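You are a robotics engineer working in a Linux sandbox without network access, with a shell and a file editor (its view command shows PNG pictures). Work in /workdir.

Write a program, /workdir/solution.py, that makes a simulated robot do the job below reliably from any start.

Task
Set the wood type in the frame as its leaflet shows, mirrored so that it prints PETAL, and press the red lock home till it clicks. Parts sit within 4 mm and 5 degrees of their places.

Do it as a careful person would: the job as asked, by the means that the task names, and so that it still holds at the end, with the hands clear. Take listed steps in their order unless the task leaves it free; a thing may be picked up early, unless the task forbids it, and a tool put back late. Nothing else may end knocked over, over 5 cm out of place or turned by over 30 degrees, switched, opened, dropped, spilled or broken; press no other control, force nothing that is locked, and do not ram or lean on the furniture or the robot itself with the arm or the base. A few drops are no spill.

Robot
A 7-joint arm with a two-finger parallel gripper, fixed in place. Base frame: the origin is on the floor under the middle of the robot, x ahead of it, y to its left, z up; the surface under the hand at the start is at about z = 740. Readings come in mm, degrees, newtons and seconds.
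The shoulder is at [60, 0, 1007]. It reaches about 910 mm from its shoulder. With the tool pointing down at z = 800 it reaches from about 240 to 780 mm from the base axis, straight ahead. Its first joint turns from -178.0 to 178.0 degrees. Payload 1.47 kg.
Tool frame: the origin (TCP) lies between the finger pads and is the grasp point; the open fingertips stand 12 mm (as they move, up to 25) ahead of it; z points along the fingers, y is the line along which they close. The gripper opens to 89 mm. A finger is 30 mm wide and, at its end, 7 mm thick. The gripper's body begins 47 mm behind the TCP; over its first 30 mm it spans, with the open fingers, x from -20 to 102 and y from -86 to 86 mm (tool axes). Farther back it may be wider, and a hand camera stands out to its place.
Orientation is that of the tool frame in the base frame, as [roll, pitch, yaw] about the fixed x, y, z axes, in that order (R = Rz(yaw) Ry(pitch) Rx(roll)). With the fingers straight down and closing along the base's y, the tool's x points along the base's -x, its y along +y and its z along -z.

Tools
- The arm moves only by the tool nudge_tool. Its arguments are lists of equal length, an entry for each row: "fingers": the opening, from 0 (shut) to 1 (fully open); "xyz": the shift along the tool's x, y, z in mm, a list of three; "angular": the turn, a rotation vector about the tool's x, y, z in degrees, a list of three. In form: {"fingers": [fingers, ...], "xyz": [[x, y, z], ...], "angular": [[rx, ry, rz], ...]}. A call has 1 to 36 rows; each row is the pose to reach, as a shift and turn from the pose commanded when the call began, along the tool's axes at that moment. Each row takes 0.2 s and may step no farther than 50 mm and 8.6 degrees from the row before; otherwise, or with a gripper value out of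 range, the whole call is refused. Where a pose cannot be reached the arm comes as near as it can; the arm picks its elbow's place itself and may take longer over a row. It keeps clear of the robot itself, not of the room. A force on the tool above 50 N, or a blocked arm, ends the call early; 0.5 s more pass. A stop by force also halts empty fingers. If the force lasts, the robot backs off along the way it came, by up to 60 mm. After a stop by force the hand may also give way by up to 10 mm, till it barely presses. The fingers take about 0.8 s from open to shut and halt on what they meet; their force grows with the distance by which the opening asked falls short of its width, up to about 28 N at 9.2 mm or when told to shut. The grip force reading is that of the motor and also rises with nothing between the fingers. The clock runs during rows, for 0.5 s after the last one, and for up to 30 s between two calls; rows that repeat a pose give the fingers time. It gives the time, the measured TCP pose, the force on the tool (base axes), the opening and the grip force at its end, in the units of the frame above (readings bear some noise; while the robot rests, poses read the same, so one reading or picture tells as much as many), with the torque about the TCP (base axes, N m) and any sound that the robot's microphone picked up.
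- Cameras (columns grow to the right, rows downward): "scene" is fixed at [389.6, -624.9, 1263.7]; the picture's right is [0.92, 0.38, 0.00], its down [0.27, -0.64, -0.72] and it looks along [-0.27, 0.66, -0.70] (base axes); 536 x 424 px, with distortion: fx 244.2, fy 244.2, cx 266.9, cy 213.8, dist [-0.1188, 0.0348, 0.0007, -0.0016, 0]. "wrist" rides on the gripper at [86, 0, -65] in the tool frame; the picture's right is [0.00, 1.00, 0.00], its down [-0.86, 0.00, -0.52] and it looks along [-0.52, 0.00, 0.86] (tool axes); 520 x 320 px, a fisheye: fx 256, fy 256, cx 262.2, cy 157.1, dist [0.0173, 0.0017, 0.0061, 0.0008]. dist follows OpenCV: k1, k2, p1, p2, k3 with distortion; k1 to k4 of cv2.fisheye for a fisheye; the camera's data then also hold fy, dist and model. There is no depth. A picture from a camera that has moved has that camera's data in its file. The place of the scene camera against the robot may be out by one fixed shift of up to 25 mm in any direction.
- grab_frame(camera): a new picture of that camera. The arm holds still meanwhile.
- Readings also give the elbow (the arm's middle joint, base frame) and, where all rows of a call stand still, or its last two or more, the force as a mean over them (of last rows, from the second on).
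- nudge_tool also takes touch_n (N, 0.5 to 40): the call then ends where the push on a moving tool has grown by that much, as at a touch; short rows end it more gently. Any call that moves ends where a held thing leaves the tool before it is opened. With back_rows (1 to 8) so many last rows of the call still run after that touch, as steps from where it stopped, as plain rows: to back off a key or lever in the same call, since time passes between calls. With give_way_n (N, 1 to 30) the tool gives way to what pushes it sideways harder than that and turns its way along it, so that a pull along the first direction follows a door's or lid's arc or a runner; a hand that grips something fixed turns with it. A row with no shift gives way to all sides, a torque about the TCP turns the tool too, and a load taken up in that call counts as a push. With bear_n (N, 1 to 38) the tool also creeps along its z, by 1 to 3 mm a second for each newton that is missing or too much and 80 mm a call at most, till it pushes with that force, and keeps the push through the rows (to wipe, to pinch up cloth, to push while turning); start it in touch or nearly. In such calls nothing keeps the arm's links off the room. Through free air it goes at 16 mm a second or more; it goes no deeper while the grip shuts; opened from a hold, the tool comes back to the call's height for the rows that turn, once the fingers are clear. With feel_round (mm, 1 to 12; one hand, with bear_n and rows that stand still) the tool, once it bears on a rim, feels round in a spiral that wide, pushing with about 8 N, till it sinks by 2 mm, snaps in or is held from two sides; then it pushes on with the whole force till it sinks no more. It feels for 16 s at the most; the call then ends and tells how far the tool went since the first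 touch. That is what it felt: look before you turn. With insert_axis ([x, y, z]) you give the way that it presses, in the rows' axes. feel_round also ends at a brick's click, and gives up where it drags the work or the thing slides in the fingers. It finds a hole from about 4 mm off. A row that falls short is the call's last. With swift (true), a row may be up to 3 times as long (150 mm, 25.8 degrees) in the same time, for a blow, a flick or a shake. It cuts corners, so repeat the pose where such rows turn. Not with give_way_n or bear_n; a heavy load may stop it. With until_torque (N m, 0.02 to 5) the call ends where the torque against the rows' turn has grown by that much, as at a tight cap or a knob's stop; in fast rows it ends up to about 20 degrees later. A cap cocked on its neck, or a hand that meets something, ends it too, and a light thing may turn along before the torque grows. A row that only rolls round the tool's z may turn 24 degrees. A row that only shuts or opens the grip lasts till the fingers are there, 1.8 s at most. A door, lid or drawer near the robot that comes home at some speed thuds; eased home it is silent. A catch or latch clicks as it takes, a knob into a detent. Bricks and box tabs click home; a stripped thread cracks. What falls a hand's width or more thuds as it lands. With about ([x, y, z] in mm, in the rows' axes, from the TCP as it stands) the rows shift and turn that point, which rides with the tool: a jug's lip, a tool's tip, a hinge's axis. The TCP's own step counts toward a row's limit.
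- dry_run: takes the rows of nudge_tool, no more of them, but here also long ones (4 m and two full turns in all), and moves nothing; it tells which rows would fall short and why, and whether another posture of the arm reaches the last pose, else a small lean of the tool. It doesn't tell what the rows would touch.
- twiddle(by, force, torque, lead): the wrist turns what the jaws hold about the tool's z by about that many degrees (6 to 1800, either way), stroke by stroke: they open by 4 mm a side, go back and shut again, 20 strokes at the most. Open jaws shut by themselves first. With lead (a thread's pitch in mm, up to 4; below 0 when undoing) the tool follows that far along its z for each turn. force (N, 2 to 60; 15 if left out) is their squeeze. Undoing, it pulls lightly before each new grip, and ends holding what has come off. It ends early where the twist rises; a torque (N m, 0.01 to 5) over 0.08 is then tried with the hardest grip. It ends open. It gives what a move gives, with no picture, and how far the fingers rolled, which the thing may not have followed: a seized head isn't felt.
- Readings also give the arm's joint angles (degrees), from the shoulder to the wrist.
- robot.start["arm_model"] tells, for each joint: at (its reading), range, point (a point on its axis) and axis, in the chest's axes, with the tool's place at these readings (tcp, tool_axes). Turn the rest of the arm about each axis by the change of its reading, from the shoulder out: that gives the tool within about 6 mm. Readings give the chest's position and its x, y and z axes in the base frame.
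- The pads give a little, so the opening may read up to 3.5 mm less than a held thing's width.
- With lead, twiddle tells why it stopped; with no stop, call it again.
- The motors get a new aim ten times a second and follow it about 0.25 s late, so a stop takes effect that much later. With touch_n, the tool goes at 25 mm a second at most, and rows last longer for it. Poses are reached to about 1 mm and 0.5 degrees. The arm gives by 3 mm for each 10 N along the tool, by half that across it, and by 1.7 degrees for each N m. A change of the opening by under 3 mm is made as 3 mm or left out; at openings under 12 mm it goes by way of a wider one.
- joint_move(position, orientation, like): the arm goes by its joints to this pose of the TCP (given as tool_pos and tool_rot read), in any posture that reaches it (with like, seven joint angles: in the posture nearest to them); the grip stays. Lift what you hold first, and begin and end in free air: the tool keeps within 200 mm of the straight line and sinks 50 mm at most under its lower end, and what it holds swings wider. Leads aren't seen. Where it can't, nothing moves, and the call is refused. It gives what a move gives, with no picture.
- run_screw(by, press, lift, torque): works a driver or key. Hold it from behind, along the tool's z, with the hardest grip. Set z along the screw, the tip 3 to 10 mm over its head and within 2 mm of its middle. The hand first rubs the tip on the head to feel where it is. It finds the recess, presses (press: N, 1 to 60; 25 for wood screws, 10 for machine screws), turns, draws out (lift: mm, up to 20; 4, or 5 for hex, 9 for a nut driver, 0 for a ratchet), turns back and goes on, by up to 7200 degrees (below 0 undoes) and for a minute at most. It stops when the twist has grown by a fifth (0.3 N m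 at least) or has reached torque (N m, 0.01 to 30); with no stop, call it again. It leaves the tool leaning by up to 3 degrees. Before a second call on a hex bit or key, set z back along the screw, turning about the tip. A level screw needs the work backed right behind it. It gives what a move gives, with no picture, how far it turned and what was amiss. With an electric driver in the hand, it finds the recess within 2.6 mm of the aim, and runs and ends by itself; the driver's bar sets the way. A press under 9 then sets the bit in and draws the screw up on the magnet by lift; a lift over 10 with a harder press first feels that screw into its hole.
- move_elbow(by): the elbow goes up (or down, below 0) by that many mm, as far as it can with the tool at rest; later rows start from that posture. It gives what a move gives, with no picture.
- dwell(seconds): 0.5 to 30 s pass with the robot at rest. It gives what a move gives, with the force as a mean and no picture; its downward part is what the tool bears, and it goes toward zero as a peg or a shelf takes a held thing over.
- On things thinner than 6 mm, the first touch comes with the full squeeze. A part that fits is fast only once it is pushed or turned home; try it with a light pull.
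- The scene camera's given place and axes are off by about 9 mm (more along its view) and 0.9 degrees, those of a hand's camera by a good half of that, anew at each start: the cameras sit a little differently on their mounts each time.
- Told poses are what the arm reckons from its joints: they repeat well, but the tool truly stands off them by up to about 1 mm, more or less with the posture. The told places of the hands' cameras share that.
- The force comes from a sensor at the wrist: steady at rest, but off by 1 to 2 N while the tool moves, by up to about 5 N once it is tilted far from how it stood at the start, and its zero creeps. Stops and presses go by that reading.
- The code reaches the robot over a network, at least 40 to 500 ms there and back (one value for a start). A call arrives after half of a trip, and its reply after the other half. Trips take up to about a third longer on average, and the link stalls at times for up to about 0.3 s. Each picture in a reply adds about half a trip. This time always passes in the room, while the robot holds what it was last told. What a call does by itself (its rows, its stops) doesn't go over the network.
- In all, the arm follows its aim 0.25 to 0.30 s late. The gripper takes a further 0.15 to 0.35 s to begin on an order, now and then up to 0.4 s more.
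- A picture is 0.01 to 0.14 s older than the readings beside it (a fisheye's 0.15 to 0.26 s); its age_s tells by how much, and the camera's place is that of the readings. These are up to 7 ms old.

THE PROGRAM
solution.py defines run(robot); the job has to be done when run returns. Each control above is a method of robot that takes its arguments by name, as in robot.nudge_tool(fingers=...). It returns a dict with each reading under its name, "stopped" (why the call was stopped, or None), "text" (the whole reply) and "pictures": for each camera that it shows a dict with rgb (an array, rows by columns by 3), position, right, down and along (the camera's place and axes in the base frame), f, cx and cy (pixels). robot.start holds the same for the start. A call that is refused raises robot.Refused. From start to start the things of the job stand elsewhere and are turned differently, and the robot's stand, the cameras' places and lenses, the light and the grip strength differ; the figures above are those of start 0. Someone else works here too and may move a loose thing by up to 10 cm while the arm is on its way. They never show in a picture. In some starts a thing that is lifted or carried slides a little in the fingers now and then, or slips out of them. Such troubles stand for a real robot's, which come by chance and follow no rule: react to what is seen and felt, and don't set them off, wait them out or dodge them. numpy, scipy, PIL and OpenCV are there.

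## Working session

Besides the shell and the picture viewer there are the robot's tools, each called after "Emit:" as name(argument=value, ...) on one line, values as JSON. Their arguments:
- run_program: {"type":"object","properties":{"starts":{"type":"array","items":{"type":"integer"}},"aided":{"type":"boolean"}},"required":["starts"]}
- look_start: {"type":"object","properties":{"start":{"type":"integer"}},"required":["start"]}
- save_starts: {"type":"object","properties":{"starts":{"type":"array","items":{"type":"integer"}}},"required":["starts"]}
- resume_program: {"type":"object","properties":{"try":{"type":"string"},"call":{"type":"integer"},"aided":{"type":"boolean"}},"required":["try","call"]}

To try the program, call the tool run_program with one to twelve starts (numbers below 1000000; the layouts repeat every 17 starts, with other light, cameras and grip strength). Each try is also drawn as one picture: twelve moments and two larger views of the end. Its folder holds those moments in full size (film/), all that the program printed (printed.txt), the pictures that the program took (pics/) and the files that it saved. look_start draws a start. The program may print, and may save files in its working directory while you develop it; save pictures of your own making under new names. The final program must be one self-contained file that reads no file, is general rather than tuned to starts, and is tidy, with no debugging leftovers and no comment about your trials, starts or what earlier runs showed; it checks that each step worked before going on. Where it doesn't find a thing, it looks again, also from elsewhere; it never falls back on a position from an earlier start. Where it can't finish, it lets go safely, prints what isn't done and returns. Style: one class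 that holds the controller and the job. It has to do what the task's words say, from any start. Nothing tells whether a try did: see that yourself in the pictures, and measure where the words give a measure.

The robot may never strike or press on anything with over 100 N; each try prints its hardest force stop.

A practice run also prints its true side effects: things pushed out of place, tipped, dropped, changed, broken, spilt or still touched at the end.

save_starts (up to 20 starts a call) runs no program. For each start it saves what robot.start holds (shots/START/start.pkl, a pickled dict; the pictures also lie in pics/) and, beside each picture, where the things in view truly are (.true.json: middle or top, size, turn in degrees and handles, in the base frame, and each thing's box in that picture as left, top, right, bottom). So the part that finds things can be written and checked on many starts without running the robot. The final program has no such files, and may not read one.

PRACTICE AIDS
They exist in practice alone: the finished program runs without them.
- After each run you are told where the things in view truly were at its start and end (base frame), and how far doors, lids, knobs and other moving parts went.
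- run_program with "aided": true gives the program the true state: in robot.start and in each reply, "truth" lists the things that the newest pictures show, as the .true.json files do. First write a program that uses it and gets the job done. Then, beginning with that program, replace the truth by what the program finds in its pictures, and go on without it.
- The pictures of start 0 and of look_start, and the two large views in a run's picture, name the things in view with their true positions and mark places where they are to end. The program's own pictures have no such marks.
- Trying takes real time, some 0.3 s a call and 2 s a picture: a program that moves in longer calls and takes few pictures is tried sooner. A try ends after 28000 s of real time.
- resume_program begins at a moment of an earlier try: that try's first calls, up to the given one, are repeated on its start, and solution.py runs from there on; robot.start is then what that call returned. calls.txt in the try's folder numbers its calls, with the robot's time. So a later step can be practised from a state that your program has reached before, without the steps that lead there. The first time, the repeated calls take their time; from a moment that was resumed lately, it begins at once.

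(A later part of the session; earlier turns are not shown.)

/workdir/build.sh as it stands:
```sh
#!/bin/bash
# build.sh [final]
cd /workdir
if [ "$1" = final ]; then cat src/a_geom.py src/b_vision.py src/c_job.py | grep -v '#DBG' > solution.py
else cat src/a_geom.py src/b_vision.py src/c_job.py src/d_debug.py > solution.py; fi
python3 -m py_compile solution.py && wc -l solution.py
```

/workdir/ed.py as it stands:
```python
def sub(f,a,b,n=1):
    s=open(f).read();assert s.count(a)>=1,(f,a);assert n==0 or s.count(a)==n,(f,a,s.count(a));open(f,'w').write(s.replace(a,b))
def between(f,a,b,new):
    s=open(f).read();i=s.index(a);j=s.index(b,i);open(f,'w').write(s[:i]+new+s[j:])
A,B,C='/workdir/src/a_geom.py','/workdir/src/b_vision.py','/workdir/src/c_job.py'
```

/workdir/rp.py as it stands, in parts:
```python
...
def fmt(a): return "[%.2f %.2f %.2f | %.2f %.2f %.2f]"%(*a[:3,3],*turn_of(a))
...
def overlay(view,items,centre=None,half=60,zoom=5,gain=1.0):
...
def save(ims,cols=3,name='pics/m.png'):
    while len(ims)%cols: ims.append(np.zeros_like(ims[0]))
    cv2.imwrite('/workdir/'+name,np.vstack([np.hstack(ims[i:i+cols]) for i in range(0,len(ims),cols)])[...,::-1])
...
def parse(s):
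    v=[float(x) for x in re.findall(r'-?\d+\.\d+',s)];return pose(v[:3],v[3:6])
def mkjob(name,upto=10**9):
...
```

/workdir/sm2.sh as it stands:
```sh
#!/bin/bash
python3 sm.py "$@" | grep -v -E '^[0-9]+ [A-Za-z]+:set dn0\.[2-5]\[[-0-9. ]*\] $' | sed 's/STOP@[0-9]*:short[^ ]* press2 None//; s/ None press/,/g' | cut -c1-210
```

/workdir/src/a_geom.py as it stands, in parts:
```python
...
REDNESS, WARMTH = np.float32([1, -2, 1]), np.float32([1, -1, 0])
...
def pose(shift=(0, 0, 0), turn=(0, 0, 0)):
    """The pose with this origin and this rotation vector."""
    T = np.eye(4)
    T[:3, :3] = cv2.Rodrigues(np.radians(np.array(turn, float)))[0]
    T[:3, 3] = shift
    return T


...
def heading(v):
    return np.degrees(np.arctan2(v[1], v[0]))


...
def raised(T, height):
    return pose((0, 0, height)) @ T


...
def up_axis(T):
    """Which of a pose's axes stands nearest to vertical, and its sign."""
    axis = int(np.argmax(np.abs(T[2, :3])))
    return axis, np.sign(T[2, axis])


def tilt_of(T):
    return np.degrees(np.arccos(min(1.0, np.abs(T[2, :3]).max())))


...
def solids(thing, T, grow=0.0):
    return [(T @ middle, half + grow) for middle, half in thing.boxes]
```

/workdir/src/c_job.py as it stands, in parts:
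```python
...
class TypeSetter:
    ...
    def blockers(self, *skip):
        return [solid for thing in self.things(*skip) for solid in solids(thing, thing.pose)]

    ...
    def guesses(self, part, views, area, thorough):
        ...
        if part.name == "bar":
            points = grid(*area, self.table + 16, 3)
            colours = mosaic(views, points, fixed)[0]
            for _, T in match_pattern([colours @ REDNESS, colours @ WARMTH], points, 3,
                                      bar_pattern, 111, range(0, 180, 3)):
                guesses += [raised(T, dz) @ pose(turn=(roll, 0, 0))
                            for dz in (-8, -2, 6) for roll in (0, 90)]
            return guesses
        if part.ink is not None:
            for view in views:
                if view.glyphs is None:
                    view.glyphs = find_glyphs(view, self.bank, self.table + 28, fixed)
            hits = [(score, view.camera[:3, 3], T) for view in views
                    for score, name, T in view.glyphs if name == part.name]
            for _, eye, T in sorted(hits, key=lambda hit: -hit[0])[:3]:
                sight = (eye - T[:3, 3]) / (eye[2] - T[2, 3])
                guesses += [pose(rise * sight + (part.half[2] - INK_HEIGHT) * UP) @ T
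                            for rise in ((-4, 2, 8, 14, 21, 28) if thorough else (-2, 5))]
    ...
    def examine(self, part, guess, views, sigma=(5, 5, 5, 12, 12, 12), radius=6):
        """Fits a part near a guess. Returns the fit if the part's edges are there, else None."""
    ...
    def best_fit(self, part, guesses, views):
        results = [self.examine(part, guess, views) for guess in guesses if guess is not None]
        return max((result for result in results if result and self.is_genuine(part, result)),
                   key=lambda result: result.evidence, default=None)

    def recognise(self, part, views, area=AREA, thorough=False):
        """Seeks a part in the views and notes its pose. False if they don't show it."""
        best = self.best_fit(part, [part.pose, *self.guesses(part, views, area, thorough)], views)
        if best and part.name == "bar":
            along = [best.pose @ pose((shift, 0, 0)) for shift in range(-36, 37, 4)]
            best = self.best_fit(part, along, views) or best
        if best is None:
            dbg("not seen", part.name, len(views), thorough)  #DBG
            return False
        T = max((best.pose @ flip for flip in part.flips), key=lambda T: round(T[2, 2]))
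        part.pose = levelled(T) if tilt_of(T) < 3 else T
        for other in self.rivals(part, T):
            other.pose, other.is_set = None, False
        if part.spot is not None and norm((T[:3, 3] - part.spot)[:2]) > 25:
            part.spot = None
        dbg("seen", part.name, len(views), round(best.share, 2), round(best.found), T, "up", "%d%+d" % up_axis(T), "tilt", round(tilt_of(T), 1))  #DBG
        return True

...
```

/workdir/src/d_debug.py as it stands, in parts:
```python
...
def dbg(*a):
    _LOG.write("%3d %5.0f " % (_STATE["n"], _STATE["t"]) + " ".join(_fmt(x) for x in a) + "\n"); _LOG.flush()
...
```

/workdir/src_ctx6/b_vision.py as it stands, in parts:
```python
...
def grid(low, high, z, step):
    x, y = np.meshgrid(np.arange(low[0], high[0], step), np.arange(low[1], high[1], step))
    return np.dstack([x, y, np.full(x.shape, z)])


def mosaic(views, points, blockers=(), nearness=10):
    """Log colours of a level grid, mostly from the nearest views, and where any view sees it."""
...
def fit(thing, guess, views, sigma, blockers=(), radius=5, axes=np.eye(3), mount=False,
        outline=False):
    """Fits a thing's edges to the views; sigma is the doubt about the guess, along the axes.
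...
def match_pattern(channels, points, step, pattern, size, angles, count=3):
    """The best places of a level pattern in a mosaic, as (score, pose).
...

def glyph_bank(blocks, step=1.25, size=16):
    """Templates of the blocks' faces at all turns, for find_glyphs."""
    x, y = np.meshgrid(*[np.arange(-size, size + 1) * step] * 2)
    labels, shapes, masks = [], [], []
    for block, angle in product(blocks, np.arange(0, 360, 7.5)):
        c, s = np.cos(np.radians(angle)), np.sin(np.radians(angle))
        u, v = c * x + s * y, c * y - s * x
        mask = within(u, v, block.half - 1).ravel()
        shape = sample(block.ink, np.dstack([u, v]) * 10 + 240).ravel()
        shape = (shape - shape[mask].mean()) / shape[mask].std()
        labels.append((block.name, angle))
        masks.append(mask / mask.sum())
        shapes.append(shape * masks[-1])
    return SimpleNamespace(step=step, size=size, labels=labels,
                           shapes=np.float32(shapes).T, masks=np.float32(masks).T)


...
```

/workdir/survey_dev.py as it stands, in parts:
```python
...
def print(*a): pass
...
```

Emit:
run_program(starts=[110,111,112,113,114,115,116,117,118])

```text
start 110: the program ran to its end; ended at 828 s after 355 calls; force stops 0; side effects: none; picture: runs/029_start110/film.png
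truly, at the start (base frame, mm): type frame middle [618.0, -18.0, 749.0], turned -155.0 degrees; fern ornament block middle [622.0, -277.0, 758.0], turned -10.0 degrees; letter l block middle [706.0, 163.0, 758.0], turned -104.0 degrees; letter a block middle [710.0, 294.0, 758.0], turned -68.0 degrees; letter t block middle [548.0, 199.0, 757.0], turned 127.0 degrees; letter e block middle [721.0, -142.0, 752.0], turned 137.0 degrees; letter p block middle [646.0, 216.0, 758.0], turned -5.0 degrees; tulip ornament block middle [701.0, 207.0, 758.0], turned -85.0 degrees; spacing bar middle [663.0, -298.0, 754.0], turned 88.0 degrees; red spring lock middle [629.0, -460.0, 749.0], turned 80.0 degrees; type block board middle [658.0, 238.0, 744.0], turned -85.0 degrees
truly, at the end (base frame, mm): type frame middle [618.0, -18.0, 749.0], turned -155.0 degrees; fern ornament block middle [688.0, 21.0, 762.0], turned -155.0 degrees; letter l block middle [665.0, 11.0, 762.0], turned -155.0 degrees; letter a block middle [644.0, 2.0, 762.0], turned -155.0 degrees; letter t block middle [621.0, -8.0, 762.0], turned -155.0 degrees; letter e block middle [601.0, -19.0, 762.0], turned -155.0 degrees; letter p block middle [582.0, -27.0, 762.0], turned -155.0 degrees; tulip ornament block middle [560.0, -37.0, 762.0], turned -155.0 degrees; spacing bar middle [626.0, -34.0, 758.0], turned 25.0 degrees; red spring lock middle [538.0, -47.0, 761.0], turned 25.0 degrees; type block board middle [658.0, 238.0, 744.0], turned -85.0 degrees; type lock board middle [665.0, -295.0, 744.0], turned -90.0 degrees; type setting leaflet middle [920.0, -3.0, 873.0], turned -93.0 degrees
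The line is set and locked.

start 111: the program ran to its end; ended at 834 s after 380 calls; force stops 0; side effects: none; picture: runs/029_start111/film.png
truly, at the start (base frame, mm): type frame middle [544.0, 14.0, 749.0], turned -75.0 degrees; fern ornament block middle [520.0, -245.0, 758.0], turned -90.0 degrees; letter l block middle [331.0, 216.0, 752.0], turned -7.0 degrees; letter a block middle [590.0, 357.0, 758.0], turned 83.0 degrees; letter t block middle [782.0, 257.0, 752.0], turned -147.0 degrees; letter e block middle [401.0, -70.0, 752.0], turned 152.0 degrees; letter p block middle [520.0, 275.0, 758.0], turned -90.0 degrees; tulip ornament block middle [571.0, 236.0, 758.0], turned 93.0 degrees; spacing bar middle [610.0, -245.0, 754.0], turned -90.0 degrees; red spring lock middle [611.0, -417.0, 749.0], turned 173.0 degrees; type block board middle [565.0, 275.0, 744.0], turned -90.0 degrees
truly, at the end (base frame, mm): type frame middle [544.0, 14.0, 749.0], turned -75.0 degrees; fern ornament block middle [517.0, 89.0, 762.0], turned -75.0 degrees; letter l block middle [524.0, 65.0, 762.0], turned -75.0 degrees; letter a block middle [529.0, 43.0, 762.0], turned -75.0 degrees; letter t block middle [536.0, 18.0, 762.0], turned -75.0 degrees; letter e block middle [542.0, -3.0, 762.0], turned -75.0 degrees; letter p block middle [546.0, -24.0, 762.0], turned -75.0 degrees; tulip ornament block middle [553.0, -47.0, 762.0], turned -75.0 degrees; spacing bar middle [561.0, 19.0, 758.0], turned -75.0 degrees; red spring lock middle [559.0, -70.0, 761.0], turned -75.0 degrees; type setting leaflet middle [822.0, -17.0, 873.0], turned -81.0 degrees; type lock board middle [565.0, -245.0, 744.0], turned -90.0 degrees; type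 block board middle [565.0, 275.0, 744.0], turned -90.0 degrees
The line is set and locked.

start 112: the program ran to its end; ended at 753 s after 331 calls; force stops 0; side effects: none; picture: runs/029_start112/film.png
truly, at the start (base frame, mm): type frame middle [670.0, 14.0, 749.0], turned -83.0 degrees; fern ornament block middle [616.0, -202.0, 758.0], turned -27.0 degrees; letter l block middle [541.0, -64.0, 752.0], turned -171.0 degrees; letter a block middle [678.0, 288.0, 758.0], turned 1.0 degrees; letter t block middle [592.0, 466.0, 752.0], turned 83.0 degrees; letter e block middle [457.0, -121.0, 752.0], turned -163.0 degrees; letter p block middle [646.0, 239.0, 758.0], turned 91.0 degrees; tulip ornament block middle [700.0, 237.0, 758.0], turned -88.0 degrees; spacing bar middle [710.0, -245.0, 754.0], turned -90.0 degrees; red spring lock middle [669.0, -337.0, 755.0], turned -101.0 degrees
truly, at the end (base frame, mm): type frame middle [670.0, 14.0, 749.0], turned -83.0 degrees; fern ornament block middle [654.0, 92.0, 762.0], turned -83.0 degrees; letter l block middle [657.0, 68.0, 762.0], turned -83.0 degrees; letter a block middle [659.0, 45.0, 762.0], turned -83.0 degrees; letter t block middle [662.0, 20.0, 762.0], turned -83.0 degrees; letter e block middle [666.0, -2.0, 762.0], turned -83.0 degrees; letter p block middle [667.0, -23.0, 762.0], turned -83.0 degrees; tulip ornament block middle [670.0, -47.0, 762.0], turned -83.0 degrees; spacing bar middle [688.0, 17.0, 758.0], turned -83.0 degrees; red spring lock middle [673.0, -71.0, 761.0], turned 97.0 degrees; type lock board middle [665.0, -245.0, 744.0], turned -90.0 degrees; type block board middle [658.0, 270.0, 744.0], turned -88.0 degrees; type setting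 leaflet middle [917.0, 32.0, 873.0], turned -90.0 degrees
The line is set and locked.

start 113: the program ran to its end; ended at 1245 s after 546 calls; force stops 0; side effects: none; picture: runs/029_start113/film.png
truly, at the start (base frame, mm): type frame middle [619.0, -32.0, 749.0], turned -77.0 degrees; fern ornament block middle [620.0, -295.0, 758.0], turned -90.0 degrees; letter l block middle [763.0, 65.0, 752.0], turned -64.0 degrees; letter a block middle [681.0, 289.0, 758.0], turned 65.0 degrees; letter t block middle [462.0, 350.0, 752.0], turned 57.0 degrees; letter e block middle [395.0, -116.0, 752.0], turned -22.0 degrees; letter p block middle [620.0, 225.0, 758.0], turned -90.0 degrees; tulip ornament block middle [671.0, 199.0, 758.0], turned 157.0 degrees; spacing bar middle [714.0, -312.0, 754.0], turned -109.0 degrees; red spring lock middle [660.0, -475.0, 749.0], turned -88.0 degrees; type block board middle [665.0, 225.0, 744.0], turned -90.0 degrees
truly, at the end (base frame, mm): type frame middle [620.0, -32.0, 749.0], turned -77.0 degrees; fern ornament block middle [596.0, 44.0, 762.0], turned -77.0 degrees; letter l block middle [601.0, 20.0, 762.0], turned -77.0 degrees; letter a block middle [606.0, -2.0, 762.0], turned -77.0 degrees; letter t block middle [612.0, -27.0, 762.0], turned -77.0 degrees; letter e block middle [617.0, -49.0, 762.0], turned -77.0 degrees; letter p block middle [622.0, -70.0, 762.0], turned -77.0 degrees; tulip ornament block middle [627.0, -93.0, 762.0], turned -77.0 degrees; spacing bar middle [637.0, -28.0, 758.0], turned -77.0 degrees; red spring lock middle [631.0, -117.0, 761.0], turned -77.0 degrees; type block board middle [665.0, 225.0, 744.0], turned -90.0 degrees; type lock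 board middle [665.0, -295.0, 744.0], turned -90.0 degrees; type setting leaflet middle [907.0, -37.0, 873.0], turned -89.0 degrees
The line is set and locked.

start 114: the program ran to its end; ended at 743 s after 340 calls; force stops 0; side effects: none; picture: runs/029_start114/film.png
truly, at the start (base frame, mm): type frame middle [544.0, -14.0, 749.0], turned -177.0 degrees; fern ornament block middle [520.0, -245.0, 758.0], turned -90.0 degrees; letter l block middle [356.0, 226.0, 752.0], turned 56.0 degrees; letter a block middle [609.0, 301.0, 758.0], turned -146.0 degrees; letter t block middle [386.0, 411.0, 752.0], turned 129.0 degrees; letter e block middle [559.0, -186.0, 758.0], turned -26.0 degrees; letter p block middle [553.0, 262.0, 758.0], turned -177.0 degrees; tulip ornament block middle [605.0, 240.0, 758.0], turned -90.0 degrees; spacing bar middle [610.0, -245.0, 754.0], turned -90.0 degrees; red spring lock middle [568.0, -335.0, 755.0], turned 0.0 degrees; type lock board middle [565.0, -245.0, 744.0], turned -90.0 degrees; green t-shirt middle [576.0, -562.0, 772.0], its own corners (two of the hem, then the upper outer ends) [[581.0, -641.0, 741.0], [572.0, -569.0, 741.0], [674.0, -512.0, 741.0], [499.0, -617.0, 741.0]], the middle of its top edge [598.0, -478.0, 745.0], 20% lying open
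truly, at the end (base frame, mm): type frame middle [544.0, -14.0, 749.0], turned -177.0 degrees; fern ornament block middle [622.0, -4.0, 762.0], turned -177.0 degrees; letter l block middle [598.0, -5.0, 762.0], turned -177.0 degrees; letter a block middle [575.0, -5.0, 762.0], turned -177.0 degrees; letter t block middle [550.0, -7.0, 762.0], turned -177.0 degrees; letter e block middle [527.0, -8.0, 762.0], turned -177.0 degrees; letter p block middle [506.0, -9.0, 762.0], turned -177.0 degrees; tulip ornament block middle [482.0, -10.0, 762.0], turned -177.0 degrees; spacing bar middle [544.0, -32.0, 758.0], turned -177.0 degrees; red spring lock middle [458.0, -11.0, 761.0], turned -177.0 degrees; type lock board middle [565.0, -245.0, 744.0], turned -90.0 degrees; type setting leaflet middle [830.0, 10.0, 873.0], turned -101.0 degrees; type block board middle [565.0, 275.0, 744.0], turned -90.0 degrees
The line is set and locked.

start 115: the program ran to its end; ended at 981 s after 374 calls; force stops 0; side effects: none; picture: runs/029_start115/film.png
truly, at the start (base frame, mm): type frame middle [602.0, 17.0, 749.0], turned -85.0 degrees; fern ornament block middle [515.0, -203.0, 758.0], turned 89.0 degrees; letter l block middle [355.0, 173.0, 752.0], turned 113.0 degrees; letter a block middle [608.0, 343.0, 758.0], turned -93.0 degrees; letter t block middle [420.0, 387.0, 752.0], turned 34.0 degrees; letter e block middle [501.0, -157.0, 758.0], turned -121.0 degrees; letter p block middle [519.0, 299.0, 758.0], turned 105.0 degrees; tulip ornament block middle [573.0, 235.0, 758.0], turned 72.0 degrees; spacing bar middle [610.0, -245.0, 754.0], turned -90.0 degrees; red spring lock middle [547.0, -418.0, 749.0], turned 26.0 degrees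; type block board middle [565.0, 275.0, 744.0], turned -90.0 degrees
truly, at the end (base frame, mm): type frame middle [602.0, 17.0, 749.0], turned -85.0 degrees; fern ornament block middle [589.0, 95.0, 762.0], turned -85.0 degrees; letter l block middle [590.0, 71.0, 762.0], turned -85.0 degrees; letter a block middle [592.0, 48.0, 762.0], turned -85.0 degrees; letter t block middle [595.0, 23.0, 762.0], turned -85.0 degrees; letter e block middle [596.0, 0.0, 762.0], turned -85.0 degrees; letter p block middle [599.0, -21.0, 762.0], turned -85.0 degrees; tulip ornament block middle [601.0, -44.0, 762.0], turned -85.0 degrees; spacing bar middle [620.0, 18.0, 758.0], turned -85.0 degrees; red spring lock middle [602.0, -69.0, 761.0], turned 95.0 degrees; type setting leaflet middle [807.0, 63.0, 873.0], turned -95.0 degrees; type block board middle [565.0, 275.0, 744.0], turned -90.0 degrees; type lock board middle [565.0, -244.0, 744.0], turned -90.0 degrees
The line is set and locked.

start 116: the program ran to its end; ended at 731 s after 334 calls; force stops 0; side effects: none; picture: runs/029_start116/film.png
truly, at the start (base frame, mm): type frame middle [600.0, 17.0, 749.0], turned -95.0 degrees; fern ornament block middle [520.0, -245.0, 758.0], turned -90.0 degrees; letter l block middle [405.0, 417.0, 752.0], turned 153.0 degrees; letter a block middle [631.0, 334.0, 758.0], turned -40.0 degrees; letter t block middle [508.0, 104.0, 752.0], turned -110.0 degrees; letter e block middle [746.0, -290.0, 752.0], turned 18.0 degrees; letter p block middle [520.0, 275.0, 758.0], turned -90.0 degrees; tulip ornament block middle [599.0, 270.0, 758.0], turned 134.0 degrees; spacing bar middle [610.0, -245.0, 754.0], turned -90.0 degrees; red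 spring lock middle [309.0, -287.0, 749.0], turned -122.0 degrees; type block board middle [565.0, 275.0, 744.0], turned -90.0 degrees; type setting leaflet middle [794.0, 69.0, 873.0], turned -91.0 degrees
truly, at the end (base frame, mm): type frame middle [600.0, 17.0, 749.0], turned -95.0 degrees; fern ornament block middle [601.0, 97.0, 762.0], turned -95.0 degrees; letter l block middle [598.0, 72.0, 762.0], turned -95.0 degrees; letter a block middle [596.0, 50.0, 762.0], turned -95.0 degrees; letter t block middle [594.0, 24.0, 762.0], turned -95.0 degrees; letter e block middle [592.0, 2.0, 762.0], turned -95.0 degrees; letter p block middle [590.0, -19.0, 762.0], turned -95.0 degrees; tulip ornament block middle [587.0, -43.0, 762.0], turned -95.0 degrees; spacing bar middle [618.0, 15.0, 758.0], turned -95.0 degrees; red spring lock middle [585.0, -67.0, 761.0], turned -95.0 degrees; type setting leaflet middle [794.0, 69.0, 873.0], turned -91.0 degrees; type block board middle [565.0, 275.0, 744.0], turned -90.0 degrees; type lock board middle [565.0, -245.0, 744.0], turned -90.0 degrees
The line is set and locked.

start 117: the program ran to its end; ended at 749 s after 354 calls; force stops 0; side effects: none; picture: runs/029_start117/film.png
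truly, at the start (base frame, mm): type frame middle [578.0, -133.0, 749.0], turned -91.0 degrees; fern ornament block middle [524.0, -350.0, 758.0], turned 167.0 degrees; letter l block middle [737.0, 123.0, 752.0], turned 48.0 degrees; letter a block middle [634.0, 136.0, 758.0], turned 25.0 degrees; letter t block middle [424.0, 71.0, 752.0], turned -57.0 degrees; letter e block middle [370.0, 1.0, 752.0], turned -89.0 degrees; letter p block middle [520.0, 125.0, 758.0], turned -90.0 degrees; tulip ornament block middle [578.0, 76.0, 758.0], turned 28.0 degrees; spacing bar middle [610.0, -395.0, 754.0], turned -90.0 degrees; red spring lock middle [338.0, -352.0, 749.0], turned -2.0 degrees; type block board middle [565.0, 125.0, 744.0], turned -90.0 degrees
truly, at the end (base frame, mm): type frame middle [578.0, -133.0, 749.0], turned -91.0 degrees; fern ornament block middle [572.0, -54.0, 762.0], turned -91.0 degrees; letter l block middle [571.0, -78.0, 762.0], turned -91.0 degrees; letter a block middle [570.0, -101.0, 762.0], turned -91.0 degrees; letter t block middle [571.0, -127.0, 762.0], turned -91.0 degrees; letter e block middle [570.0, -149.0, 762.0], turned -91.0 degrees; letter p block middle [570.0, -170.0, 762.0], turned -91.0 degrees; tulip ornament block middle [570.0, -194.0, 762.0], turned -91.0 degrees; spacing bar middle [596.0, -134.0, 758.0], turned -91.0 degrees; red spring lock middle [569.0, -218.0, 761.0], turned -91.0 degrees; type setting leaflet middle [794.0, -168.0, 873.0], turned -89.0 degrees; type block board middle [565.0, 125.0, 744.0], turned -90.0 degrees; type lock board middle [565.0, -395.0, 744.0], turned -90.0 degrees
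The line is set and locked.

start 118: the program ran to its end; ended at 1078 s after 443 calls; force stops 0; side effects: none; picture: runs/029_start118/film.png
truly, at the start (base frame, mm): type frame middle [527.0, -107.0, 749.0], turned 35.0 degrees; fern ornament block middle [521.0, -365.0, 758.0], turned -143.0 degrees; letter l block middle [557.0, 117.0, 758.0], turned 38.0 degrees; letter a block middle [576.0, 267.0, 758.0], turned -90.0 degrees; letter t block middle [403.0, 55.0, 752.0], turned 118.0 degrees; letter e block middle [549.0, 29.0, 752.0], turned -92.0 degrees; letter p block middle [521.0, 194.0, 758.0], turned -76.0 degrees; tulip ornament block middle [605.0, 140.0, 758.0], turned -90.0 degrees; spacing bar middle [610.0, -345.0, 754.0], turned -90.0 degrees; red spring lock middle [426.0, -317.0, 749.0], turned -18.0 degrees; type lock board middle [565.0, -345.0, 744.0], turned -90.0 degrees; type setting leaflet middle [799.0, -120.0, 873.0], turned -84.0 degrees
truly, at the end (base frame, mm): type frame middle [527.0, -107.0, 749.0], turned 35.0 degrees; fern ornament block middle [467.0, -159.0, 762.0], turned 35.0 degrees; letter l block middle [486.0, -145.0, 762.0], turned 35.0 degrees; letter a block middle [505.0, -131.0, 762.0], turned 35.0 degrees; letter t block middle [526.0, -116.0, 762.0], turned 35.0 degrees; letter e block middle [545.0, -105.0, 762.0], turned 35.0 degrees; letter p block middle [562.0, -92.0, 762.0], turned 35.0 degrees; tulip ornament block middle [581.0, -78.0, 762.0], turned 35.0 degrees; spacing bar middle [517.0, -92.0, 758.0], turned -145.0 degrees; red spring lock middle [601.0, -64.0, 761.0], turned -145.0 degrees; type setting leaflet middle [799.0, -120.0, 873.0], turned -84.0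 degrees; type lock board middle [565.0, -345.0, 744.0], turned -90.0 degrees; type block board middle [565.0, 175.0, 744.0], turned -90.0 degrees
The line is set and locked.
```

```bash
cd /workdir; ./sm2.sh 029
```

```text
== 029_start110 The line is set and locked.
STOP@44:f/6.2 calib 0.93 
123 A:put lean15 STOP@132:f/0.7 
163 T:put lean16 
280 lock:put lean27 
301 lock:put lean25 
317 lock:set dn0.5[-0.3 0.1 0.5] STOP@342:f/1.7 press14,22 snap  
END 355 calls 828 s
== 029_start111 The line is set and locked.
STOP@44:f/5.9 calib 0.83 unseen:T@46 
73 bar:set held@81 0.56[0.8 0.3 1.6 | 0.1 -1.2 -0.1] track@81 0.54[0.4 -0.1 0.5 | -0.0 0.1 0.1] track@83 0.49[0.2 -0.1 1.1 | 0.0 0.1 0.0] dn0.4[-0. -4.9 0.4] 
164 T:put lean42 
248 tulip:set STOP@260:f/0.5 dn0.7[4.4 0.4 0.7] 
284 lock:put 
310 lock:put lean25 REFUSED@320 joint_move it found no way 
332 lock:set dn0.4[-0.2 0.2 0.4] lock(0.1,-0.3,2.3) STOP@363:f/1.1 press14,22,30 snap  
END 380 calls 834 s
== 029_start112 The line is set and locked.
STOP@44:f/7.0 calib 0.8 
248 lock:put 
273 lock:put lean25 
289 lock:set dn0.4[-0.4 0.1 0.4] STOP@314:f/1.5 press14,22,30 snap  
END 331 calls 753 s
== 029_start113 The line is set and locked.
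STOP@44:f/6.3 calib 0.81 
50 bar:put lean12 STOP@57:left/308.0 LOST@57 bar [ 683.4 -212. 821.7] 
76 bar:put STOP@84:left/276.5 LOST@84 bar [ 657.9 -193.1 817.7] 
101 bar:put 
122 bar:put lean15 STOP@129:left/66.5 LOST@129 bar [461.2 45.8 851.4] ['stopped 
138 bar:put 
158 bar:put lean15 STOP@167:f/1.9 
328 tulip:set STOP@335:left/217.5 LOST@335 tulip [674. 110.7 829.6] ['stopped REVIEW@339 not in slot tulip None unseen:tulip@343 
350 tulip:put 
373 tulip:put lean25 
427 lock:put lean27 
451 lock:put lean25 STOP@458:left/0.3 LOST@458 lock [450.7 11.3 782.6] ['stopped 
467 lock:put 
487 lock:put lean25 
502 lock:set dn0.5[-0.2 0.2 0.5] lock(0.1,-0.4,2.0) STOP@530:f/1.3 press14,22 snap  
END 546 calls 1245 s
== 029_start114 The line is set and locked.
STOP@44:f/6.8 calib 0.81 
50 bar:set dn0.6[-0.2 -5.  0.6] 
164 E:put 
266 lock:put 
287 lock:put lean25 
303 lock:set STOP@318:f/0.9 dn1.1[0.1 0. 1.1] STOP@327:f/1.9 press14,22 snap  
END 340 calls 743 s
== 029_start115 The line is set and locked.
STOP@44:f/5.6 calib 0.9 
249 lock:put STOP@256:left/337.2 LOST@256 lock [ 569.9 -312. 822.5] 
273 lock:put STOP@280:left/219.4 LOST@280 lock [ 560.6 -187.3 822.8] 
297 lock:put 
317 lock:put lean25 
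333 lock:set dn0.6[-0.2 0.1 0.6] lock(0.6,-0.1,1.8) STOP@357:f/1.7 press14,22 snap  
END 374 calls 981 s
== 029_start116 The line is set and locked.
STOP@44:f/6.1 calib 0.86 
164 E:put lean42 STOP@173:f/3.0 
261 lock:put 
281 lock:put lean25 
296 lock:set dn0.5[-0.1 0.1 0.5] STOP@320:f/1.7 press14,22 snap  
END 334 calls 731 s
== 029_start117 The line is set and locked.
STOP@44:f/6.1 calib 0.83 
50 bar:set lean12 GRIP@55 5.1 
61 bar:set lean10 GRIP@66 5.1 
72 bar:set lean9 gone@75 bar 
82 bar:set dn0.4[-0. -5.  0.4] STOP@97:f/0.6 
279 lock:put 
299 lock:put lean25 
315 lock:set dn0.5[-0.  0.1 0.5] lock(0.3,-0.4,1.8) press14,22,30 snap  
END 354 calls 749 s
== 029_start118 The line is set and locked.
STOP@41:f/6.3 calib 0.85 
47 bar:set STOP@54:left/194.4 LOST@54 bar [ 608.9 -264.4 824.3] REVIEW@58 not in slot bar None 
88 fern:set STOP@95:left/0.6 LOST@95 fern [ 482.5 -172.4 830.2] REVIEW@99 not in slot fern None REVIEW@112 not in slot fern None 
112 fern:put lean13 gone@116 fern REVIEW@129 not in slot fern None 
129 fern:put lean13 refine@132[1.3 1.3 0.4 | -0.0 0.7 -2.9] 
144 fern:set track@154 0.49[-0.1 -0.1 0.4 | 0.0 0.0 -0.1] dn0.3[4.5 0.2 0.3] 
232 E:set STOP@243:left/1.1 LOST@243 E [555.3 -97.1 829.5] ['stopped REVIEW@247 not in slot E None 
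270 P:set held@278 0.88[0.3 0.0 -2.6 | 0.1 -0.6 -0.3] dn0.4[4.4 0.2 0.4] STOP@282:left/5.9 LOST@282 P [570.8 -85.3 798.2] ['stopped REVIEW@286 not in slot P None P(3.6,0.8,0.4) REVIEW@299 not in slot P 0.9 
363 lock:put 
387 lock:put lean25 
404 lock:set STOP@419:f/1.4 dn1.7[-0.2 -0.  1.7] lock(0.5,-0.1,1.8) press14,22,30 snap  
END 443 calls 1078 s
```

```bash
cd /workdir && awk '$1>=44 && $1<=90' runs/029_start117/log.txt | grep -E 'bar|refine|calib|stop' | cut -c1-170; cat rp.py
```

```text
 44    75   stop stopped in row 8: the force on the tool chang 6.1 0.3 [-0.1, 0.0, 0.1] 0.0
 46    77 calib 0.83 [577.5 -132.3 739.6 | 0.0 -0.0 -90.8] [0.7 -3.2 4.1 | 0.2 0.3 -0.7]
 46    77 seen bar 11 0.63 272 [604.3 -383.7 764.2 | -3.6 -2.0 89.6] up 2+1 tilt 3.7
 50    99 seen bar 2 0.6 208 [608.1 -393.3 767.4 | -9.2 -9.4 89.7] up 2+1 tilt 11.9
 50    99 PLAN bar set w 14.0 open 28.0 lean 12 q [ -36.2   41.7    0.    89.4   11.    39.9 -134.1] 
 53   106   refine [1.5 0.7 0.1 | -0.0 -0.0 0.2]
 55   111   grip bar 14.0 5.1 0.0 [0.1, 0.0, -0.1]
 61   122 seen bar 2 0.54 186 [608.5 -394.2 768.0 | -7.8 -8.0 89.8] up 2+1 tilt 10.1
 61   122 PLAN bar set w 14.0 open 28.0 lean 10 q [ -36.    42.7    0.    87.     8.9   42.6 -132.2] 
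 64   129   refine [-0.3 0.7 -0.1 | -0.0 0.1 0.4]
 66   134   grip bar 14.0 5.1 0.1 [0.0, 0.0, 0.0]
 72   144 seen bar 2 0.51 172 [608.4 -391.0 768.2 | -7.2 -7.3 89.9] up 2+1 tilt 9.3
 72   144 PLAN bar set w 14.0 open 28.0 lean 9 q [-38.6  47.6   0.   77.9   7.9  47.5  46.4] 
 75   152 gone bar
 82   164 seen bar 2 0.69 234 [610.4 -393.8 754.5 | -0.8 -0.8 90.1] up 2+1 tilt 1.0
 82   164 PLAN bar set w 14.0 open 28.0 lean 0 q [ -34.2   50.8    0.    72.5   -0.    56.7 -124.2] 
 85   172   refine [0.2 1.1 0.1 | 0.0 -0.1 0.0]
 87   177   grip bar 14.0 14.1 21.9 [-0.2, -0.1, -0.2]
"""offline helpers: load a run's calls"""
import pickle,glob,sys,os,json
_src=lambda:''.join(open('/workdir/src/'+f).read() for f in('a_geom.py','b_vision.py','c_job.py'))
exec('\n'.join(l for l in _src().split('\n') if '#DBG' not in l))
np.set_printoptions(precision=2,suppress=True,linewidth=170)
def fmt(a): return "[%.2f %.2f %.2f | %.2f %.2f %.2f]"%(*a[:3,3],*turn_of(a))
def load(run):
    run=glob.glob('/workdir/runs/'+run+'*')[0] if not os.path.isdir('/workdir/runs/'+run) else '/workdir/runs/'+run
    f=open(run+'/calls.pkl','rb');start=pickle.load(f);C=[None]
    while True:
        try: C.append(pickle.load(f))
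        except EOFError: break
    return start,C,run
def getview(start,C,n,corr=np.eye(4)):
    mount=inverse(tool_pose(start))@camera_pose(start['pictures']['wrist'])
    p=dict(C[n][2]['pictures']['wrist']);p['rgb']=cv2.imdecode(p['rgb'],1);c=camera_pose(p)
    k=n-1
    while C[k][0]=='grab_frame':k-=1
    return make_view(p,c@corr,c@inverse(mount),C[k][2]['gripper_width'])
def overlay(view,items,centre=None,half=60,zoom=5,gain=1.0):
    im=np.clip(view.image*gain,0,255).astype(np.uint8)
    if centre is None: x0=y0=0;sub=im
    else:
        u,v=project(view,np.array(centre));x0=int(np.clip(u-half,0,520-2*half));y0=int(np.clip(v-half,0,320-2*half));sub=im[y0:y0+2*half,x0:x0+2*half]
    big=cv2.resize(sub,None,fx=zoom,fy=zoom,interpolation=cv2.INTER_CUBIC)
    for thing,T,col in items:
        pts=edge_offsets(thing,T,view,[],2)[0]
        for u,v in project(view,pts): cv2.circle(big,(int((u-x0+.5)*zoom),int((v-y0+.5)*zoom)),1,col,-1)
    return big
def save(ims,cols=3,name='pics/m.png'):
    while len(ims)%cols: ims.append(np.zeros_like(ims[0]))
    cv2.imwrite('/workdir/'+name,np.vstack([np.hstack(ims[i:i+cols]) for i in range(0,len(ims),cols)])[...,::-1])
PARTS={p.name:p for p in make_parts()};FRAME=make_frame()
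import re,time
def parse(s):
    v=[float(x) for x in re.findall(r'-?\d+\.\d+',s)];return pose(v[:3],v[3:6])
def mkjob(name,upto=10**9):
    s,C,run=load(name);job=TypeSetter(SimpleNamespace(start=s));P={p.name:p for p in job.parts}
    for l in open(run+'/log.txt'):
        w=l.split()
        if int(w[0])>upto: break
        b=re.findall(r'\[.*?\]',l)
        if w[2]=='leaflet': job.leaflet.pose=parse(b[0])
        if w[2]=='calib': job.frame.pose=parse(b[0]);job.correction=parse(b[1])
        if w[2]=='track' and float(w[3])>.5: job.frame.pose=levelled(placed(job.frame.pose,(*job.frame.pose[:2,3],740)))@parse(b[0])
        if w[2]=='seen': P[w[3]].pose=parse(b[0])
        if w[2]=='offset': P[w[3]].is_set=True
    job.P=P;job.C=C;job.s=s
    job.V=lambda *ns:[getview(s,C,n,job.correction) for n in ns]
    return job
def withmap(job,name):
    """adds spots, bare, clutter from the first survey"""
    L=open(load(name)[2]+'/log.txt').read().split('\n')
    n=[int(l.split()[0]) for l in L if len(l.split())>2 and l.split()[2]=='leaflet'][-2]
    views=job.V(*[k for k in range(1,n+1) if job.C[k][0]=='grab_frame'][-11:])
    job.map_table(views);return views
```

```bash
cd /workdir && python3 - <<'E'
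from rp import *
job=mkjob('029_start117',49);bar=job.P['bar']
true=pose((610,-395,754),(0,0,90));bad=parse('[608.1 -393.3 767.4 | -9.2 -9.4 89.7]')
ims=[]
for ns in ((48,50),(59,61),(70,72)):
    V=job.V(*ns)
    for g in (true,bad):
        r=fit(bar,g,V,(5,5,5,12,12,12),job.blockers(bar),6);print(ns,fmt(r.pose),round(r.share,2),round(r.found),round(r.evidence))
    if ns[0]==48: ims=[overlay(v,[(bar,true,(0,255,0)),(bar,bad,(255,0,0))],true[:3,3],130,3,1.4) for v in V]
save(ims,2)
E
```

```text
(48, 50) [609.73 -393.31 752.91 | -1.30 -1.52 90.07] 0.75 259 216
(48, 50) [608.08 -393.24 767.25 | -9.27 -9.48 89.70] 0.61 211 144
(59, 61) [609.90 -393.50 753.28 | -1.11 -1.44 90.06] 0.72 248 199
(59, 61) [608.48 -394.18 767.85 | -7.77 -8.13 89.77] 0.54 187 107
(70, 72) [609.76 -393.29 753.39 | -1.07 -1.38 90.04] 0.73 250 203
(70, 72) [608.36 -392.34 767.95 | -7.12 -7.40 89.84] 0.53 179 98
```

View /workdir/pics/m.png

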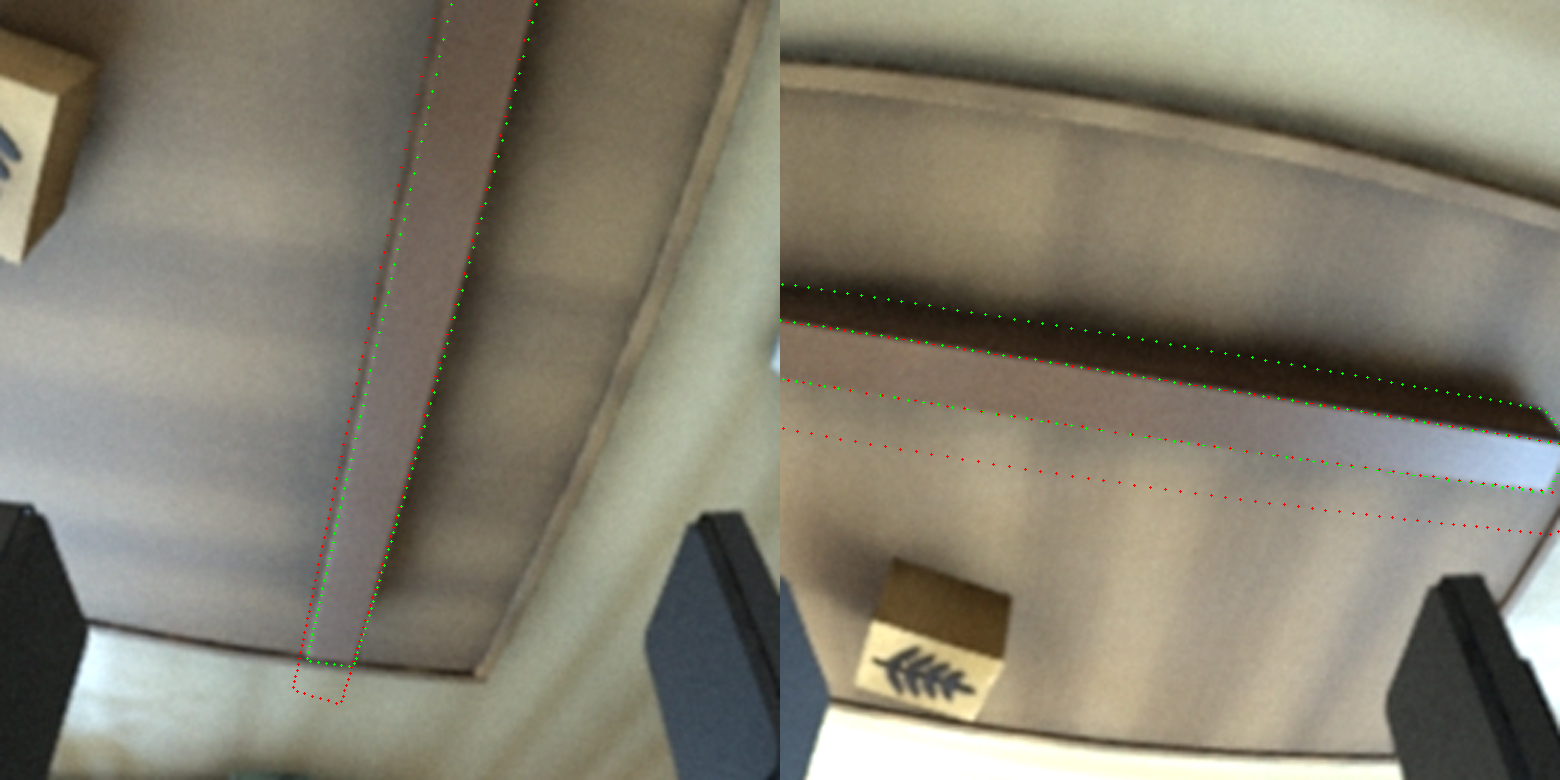

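```bash
cd /workdir && cat > t_bar.py <<'E'
import sys
from rp import *
import rp
def variant(self, part, views, area, thorough, dys):
    fixed = solids(self.leaflet, self.leaflet.pose, 5.0); guesses=[]
    points = grid(*area, self.table + 16, 3)
    colours = mosaic(views, points, fixed)[0]
    for _, T in match_pattern([colours @ REDNESS, colours @ WARMTH], points, 3, bar_pattern, 111, range(0, 180, 3)):
        guesses += [raised(T, dz) @ pose((0, dy, 0), (roll, 0, 0)) for dz, dy, roll in product((-8, -2, 6), dys, (0, 90))]
    return guesses
for run in sorted(glob.glob('runs/0[12][0-9]_*/log.txt')):
    name=run.split('/')[1]
    if name[:3] not in sys.argv[1:]: continue
    L=[l.split() for l in open(run)]
    hits=[int(w[0]) for w in L if len(w)>4 and w[2:5]==['seen','bar','2'] or w[2:6]==['not','seen','bar','2']]
    if not hits: continue
    n=hits[0];out=[]
    for dys in ((0,),(-5,0,5)):
        job=mkjob(name,n-1);bar=job.P['bar']
        ns=[k for k in range(1,n+1) if job.C[k][0]=='grab_frame'][-2:];V=job.V(*ns)
        if bar.pose is None: break
        m=bar.pose[:2,3].copy();bar.pose=None
        job.guesses=lambda p,v,a,t:variant(job,p,v,a,t,dys)
        t=time.time();ok=job.recognise(bar,V,(m-220,m+220))
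        out.append(('%.0f %.0f %.1f up%d tilt%.0f ev%.0f'%(*bar.pose[:3,3],up_axis(bar.pose)[0],tilt_of(bar.pose),job.examine(bar,bar.pose,V).evidence) if ok and job.examine(bar,bar.pose,V) else 'none')+' %.1fs'%(time.time()-t))
    print(name,' | '.join(out),flush=True)
E
(python3 t_bar.py 028 017 018 > a.txt &  python3 t_bar.py 029 020 026 016 > b.txt; wait); cat a.txt b.txt
```

```text
017_start36 662 -294 754.5 up2 tilt0 ev250 1.1s | 662 -294 754.8 up1 tilt8 ev183 1.8s
017_start39 611 -295 753.6 up2 tilt0 ev217 1.2s | 611 -295 753.6 up2 tilt0 ev217 2.5s
017_start47 609 -245 753.4 up2 tilt0 ev169 1.4s | 609 -245 753.4 up2 tilt0 ev169 2.4s
017_start48 611 -244 754.1 up2 tilt0 ev318 1.4s | 611 -244 754.1 up2 tilt0 ev318 2.4s
017_start49 609 -395 753.5 up2 tilt0 ev194 1.3s | 609 -395 753.5 up2 tilt0 ev191 2.3s
017_start50 611 -346 754.2 up2 tilt0 ev248 1.3s | 611 -346 754.2 up2 tilt0 ev247 2.3s
017_start51 611 -295 753.7 up2 tilt0 ev157 1.0s | 611 -295 753.7 up2 tilt0 ev157 1.8s
017_start52 661 -244 753.2 up2 tilt0 ev273 1.3s | 661 -244 753.2 up2 tilt0 ev272 2.5s
017_start59 662 -299 753.8 up2 tilt0 ev321 1.4s | 662 -299 753.8 up2 tilt0 ev321 2.6s
018_start56 611 -294 750.2 up2 tilt0 ev221 1.4s | 611 -294 750.2 up2 tilt0 ev221 2.6s
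018_start64 611 -245 754.2 up2 tilt0 ev261 1.4s | 611 -245 754.2 up2 tilt0 ev261 2.4s
018_start67 611 -343 753.6 up2 tilt0 ev177 1.4s | 611 -343 753.6 up2 tilt0 ev177 2.6s
018_start68 609 -295 753.7 up2 tilt0 ev265 1.4s | 609 -295 753.7 up2 tilt0 ev265 2.6s
028_start102 612 -293 752.4 up2 tilt0 ev225 1.2s | 612 -293 752.4 up2 tilt0 ev225 1.8s
028_start103 661 -243 752.3 up2 tilt0 ev327 1.3s | 661 -243 752.3 up2 tilt0 ev327 2.5s
028_start104 659 -295 752.7 up2 tilt0 ev170 1.2s | 659 -295 752.7 up2 tilt0 ev170 2.3s
028_start105 666 -262 752.1 up2 tilt18 ev133 1.4s | 663 -261 753.8 up2 tilt0 ev139 2.5s
028_start106 660 -294 753.4 up2 tilt0 ev203 1.3s | 660 -294 753.4 up2 tilt0 ev203 2.4s
028_start107 610 -294 753.0 up2 tilt0 ev185 1.3s | 610 -294 753.0 up2 tilt0 ev185 2.3s
028_start108 761 -294 753.6 up1 tilt4 ev116 1.4s | 761 -295 752.7 up2 tilt0 ev217 2.6s
028_start109 710 -344 753.0 up2 tilt0 ev246 1.6s | 710 -344 753.0 up2 tilt0 ev246 2.6s
016_start44 709 -243 752.7 up2 tilt0 ev151 1.3s | 709 -243 752.7 up2 tilt0 ev151 2.3s
016_start45 715 -313 754.5 up2 tilt0 ev257 1.3s | 715 -313 754.5 up2 tilt0 ev257 2.5s
016_start46 609 -210 753.0 up2 tilt0 ev221 1.2s | 609 -245 753.1 up1 tilt7 ev191 2.1s
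016_start60 610 -244 755.1 up2 tilt0 ev216 1.4s | 610 -244 755.1 up2 tilt0 ev216 2.4s
020_start211 none 0.5s | 706 -342 758.4 up2 tilt3 ev105 1.9s
020_start213 609 -245 754.2 up2 tilt0 ev153 1.2s | 609 -245 754.2 up2 tilt0 ev153 1.9s
020_start56 611 -294 753.1 up2 tilt0 ev239 1.3s | 611 -294 753.1 up2 tilt0 ev241 2.3s
020_start7 710 -345 754.7 up2 tilt0 ev154 1.3s | 710 -345 754.7 up2 tilt0 ev156 2.3s
026_start211 709 -344 752.4 up2 tilt0 ev244 1.4s | 709 -344 752.4 up2 tilt0 ev244 2.8s
026_start213 610 -244 754.8 up2 tilt0 ev136 1.3s | 610 -245 754.8 up2 tilt0 ev135 2.2s
029_start110 664 -297 753.9 up2 tilt0 ev347 1.4s | 664 -297 753.9 up2 tilt0 ev347 2.5s
029_start111 610 -245 755.7 up2 tilt0 ev217 1.4s | 610 -245 755.7 up2 tilt0 ev217 2.6s
029_start112 709 -246 753.7 up2 tilt0 ev265 1.5s | 709 -246 753.7 up2 tilt0 ev265 2.7s
029_start113 716 -312 753.7 up2 tilt0 ev275 1.5s | 716 -312 753.7 up2 tilt0 ev275 2.5s
029_start114 610 -244 753.2 up2 tilt0 ev283 1.3s | 610 -244 753.2 up2 tilt0 ev283 2.4s
029_start115 610 -243 753.1 up2 tilt0 ev306 1.4s | 610 -243 753.1 up2 tilt0 ev306 2.4s
029_start116 610 -244 753.8 up2 tilt0 ev290 1.3s | 610 -244 753.8 up2 tilt0 ev290 2.3s
029_start117 610 -395 752.8 up2 tilt0 ev214 1.4s | 610 -393 752.9 up2 tilt0 ev210 2.5s
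029_start118 611 -343 753.9 up2 tilt0 ev238 1.4s | 611 -343 753.9 up2 tilt0 ev238 2.5s
```

```bash
cd /workdir && python3 - <<'E'
from ed import *
s=open(C).read()
if 'def bar_poses' not in open(B).read():
    between(C,'''            for _, T in match_pattern([colours @ REDNESS, colours @ WARMTH], points, 3,''','''        if part.ink is not None:
            for view in views:''','''            hits = match_pattern([colours @ REDNESS, colours @ WARMTH], points, 3, bar_pattern, 111,
                                 range(0, 180, 3))
            return [guess for _, T in hits for guess in bar_poses(T, self.table)]
''')
    sub(C,'''        if best and part.name == "bar":
            along = [best.pose @ pose((shift, 0, 0)) for shift in range(-36, 37, 4)]
            best = self.best_fit(part, along, views) or best
        if best is None:
            dbg("not seen", part.name, len(views), thorough)  #DBG
            return False
''','''        if best is None:
            dbg("not seen", part.name, len(views), thorough)  #DBG
            return False
        for _ in range(2 if part.name == "bar" else 0):
            along = [best.pose @ pose((shift, 0, 0)) for shift in range(-36, 37, 4)]
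            best = self.best_fit(part, along + bar_poses(best.pose, self.table), views) or best
''')
    sub(B,'''def glyph_bank(''','''def bar_poses(T, table):
    """Level poses of the bar round about pose T, upright and on its side."""
    level = pose((*T[:2, 3], table), (0, 0, heading(T[:3, 0])))
    return [level @ pose((0, y, z), (roll, 0, 0))
            for y, z, roll in product((-5, 0, 5), (8, 14, 22), (0, 90))]


def glyph_bank(''')
E
cat > t_bar.py <<'E'
import sys
from rp import *
for run in sorted(glob.glob('runs/0[12][0-9]_*/log.txt')):
    name=run.split('/')[1]
    if name[:3] not in sys.argv[1:]: continue
    L=[l.split() for l in open(run)]
    hits=[(int(w[0]),w) for w in L if len(w)>4 and w[2:5]==['seen','bar','2'] or w[2:6]==['not','seen','bar','2']]
    for n,w in hits[:1]+(hits[1:] if name[:3] in('029',) else []):
        job=mkjob(name,n-1);bar=job.P['bar']
        ns=[k for k in range(1,n+1) if job.C[k][0]=='grab_frame'][-2:];V=job.V(*ns)
        if bar.pose is None: break
        m=bar.pose[:2,3].copy()
        t=time.time();ok=job.recognise(bar,V,(m-220,m+220));r=ok and job.examine(bar,bar.pose,V)
        print(name[:3]+name[9:],n,'%.0f %.0f %.1f up%d tilt%.0f ev%.0f'%(*bar.pose[:3,3],up_axis(bar.pose)[0],tilt_of(bar.pose),r.evidence) if r else 'none','%.0fs'%(time.time()-t),flush=True)
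E
./build.sh; (python3 t_bar.py 028 017 018 016 > a.txt &  python3 t_bar.py 029 020 026 > b.txt; wait); paste a.txt b.txt
```

```text
1777 solution.py
01644 50 709 -243 752.7 up2 tilt0 ev149 4s	020211 50 709 -344 752.7 up2 tilt0 ev228 4s
01645 50 715 -313 754.5 up2 tilt0 ev257 4s	020213 73 609 -245 754.2 up2 tilt0 ev153 4s
01646 50 609 -245 753.0 up2 tilt0 ev294 4s	02056 50 611 -294 753.1 up2 tilt0 ev237 4s
01660 73 610 -244 755.1 up2 tilt0 ev216 4s	0207 79 710 -345 754.7 up2 tilt0 ev156 4s
01736 50 662 -294 754.5 up2 tilt0 ev250 4s	026211 50 709 -344 752.4 up2 tilt0 ev244 4s
01739 50 611 -295 753.6 up2 tilt0 ev216 4s	026213 73 610 -245 754.8 up2 tilt0 ev135 4s
01747 50 609 -245 753.4 up2 tilt0 ev168 4s	029110 50 664 -297 753.9 up2 tilt0 ev346 4s
01748 50 611 -244 754.2 up2 tilt0 ev318 4s	029111 73 610 -245 755.7 up2 tilt0 ev217 4s
01749 50 609 -395 753.5 up2 tilt0 ev190 4s	029112 50 709 -246 753.7 up2 tilt0 ev265 4s
01750 50 611 -346 754.2 up2 tilt0 ev247 4s	029113 50 716 -312 753.7 up2 tilt0 ev276 4s
01751 50 611 -295 753.6 up2 tilt0 ev157 4s	029113 61 679 -260 753.9 up1 tilt0 ev227 4s
01752 50 661 -244 753.2 up2 tilt0 ev273 4s	029113 72 679 -261 754.8 up1 tilt0 ev259 4s
01759 50 662 -299 753.8 up2 tilt0 ev321 4s	029113 88 679 -258 755.4 up1 tilt0 ev261 4s
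01856 73 611 -294 750.2 up2 tilt0 ev221 4s	029113 97 679 -258 754.9 up1 tilt0 ev248 4s
01864 50 611 -245 754.2 up2 tilt0 ev261 4s	029113 117 461 -1 747.3 up1 tilt0 ev394 3s
01867 47 611 -343 753.6 up2 tilt0 ev177 4s	029113 133 454 32 747.7 up1 tilt0 ev383 4s
01868 47 609 -295 753.7 up2 tilt0 ev265 4s	029113 153 460 0 746.9 up1 tilt0 ev396 4s
028102 50 612 -293 752.4 up2 tilt0 ev226 4s	029113 174 455 -0 747.4 up2 tilt0 ev275 4s
028103 50 661 -243 752.3 up2 tilt0 ev327 4s	029114 50 610 -244 753.2 up2 tilt0 ev284 4s
028104 50 659 -295 752.7 up2 tilt0 ev168 4s	029115 50 610 -243 753.1 up2 tilt0 ev305 4s
028105 50 663 -261 753.8 up2 tilt0 ev139 4s	029116 50 610 -244 753.8 up2 tilt0 ev290 4s
028106 50 660 -294 753.4 up2 tilt0 ev202 4s	029117 50 610 -393 752.9 up2 tilt0 ev213 4s
028107 50 610 -294 753.0 up2 tilt0 ev187 4s	029117 61 610 -393 753.3 up2 tilt0 ev198 4s
028108 50 761 -295 752.7 up2 tilt0 ev218 4s	029117 72 610 -393 753.4 up2 tilt0 ev203 4s
028109 50 710 -344 753.0 up2 tilt0 ev246 4s	029117 82 610 -394 754.5 up2 tilt0 ev182 4s
	029118 47 611 -343 753.9 up2 tilt0 ev238 4s
	029118 62 612 -345 754.3 up2 tilt0 ev174 4s
	029118 66 612 -345 754.5 up2 tilt0 ev218 4s
```

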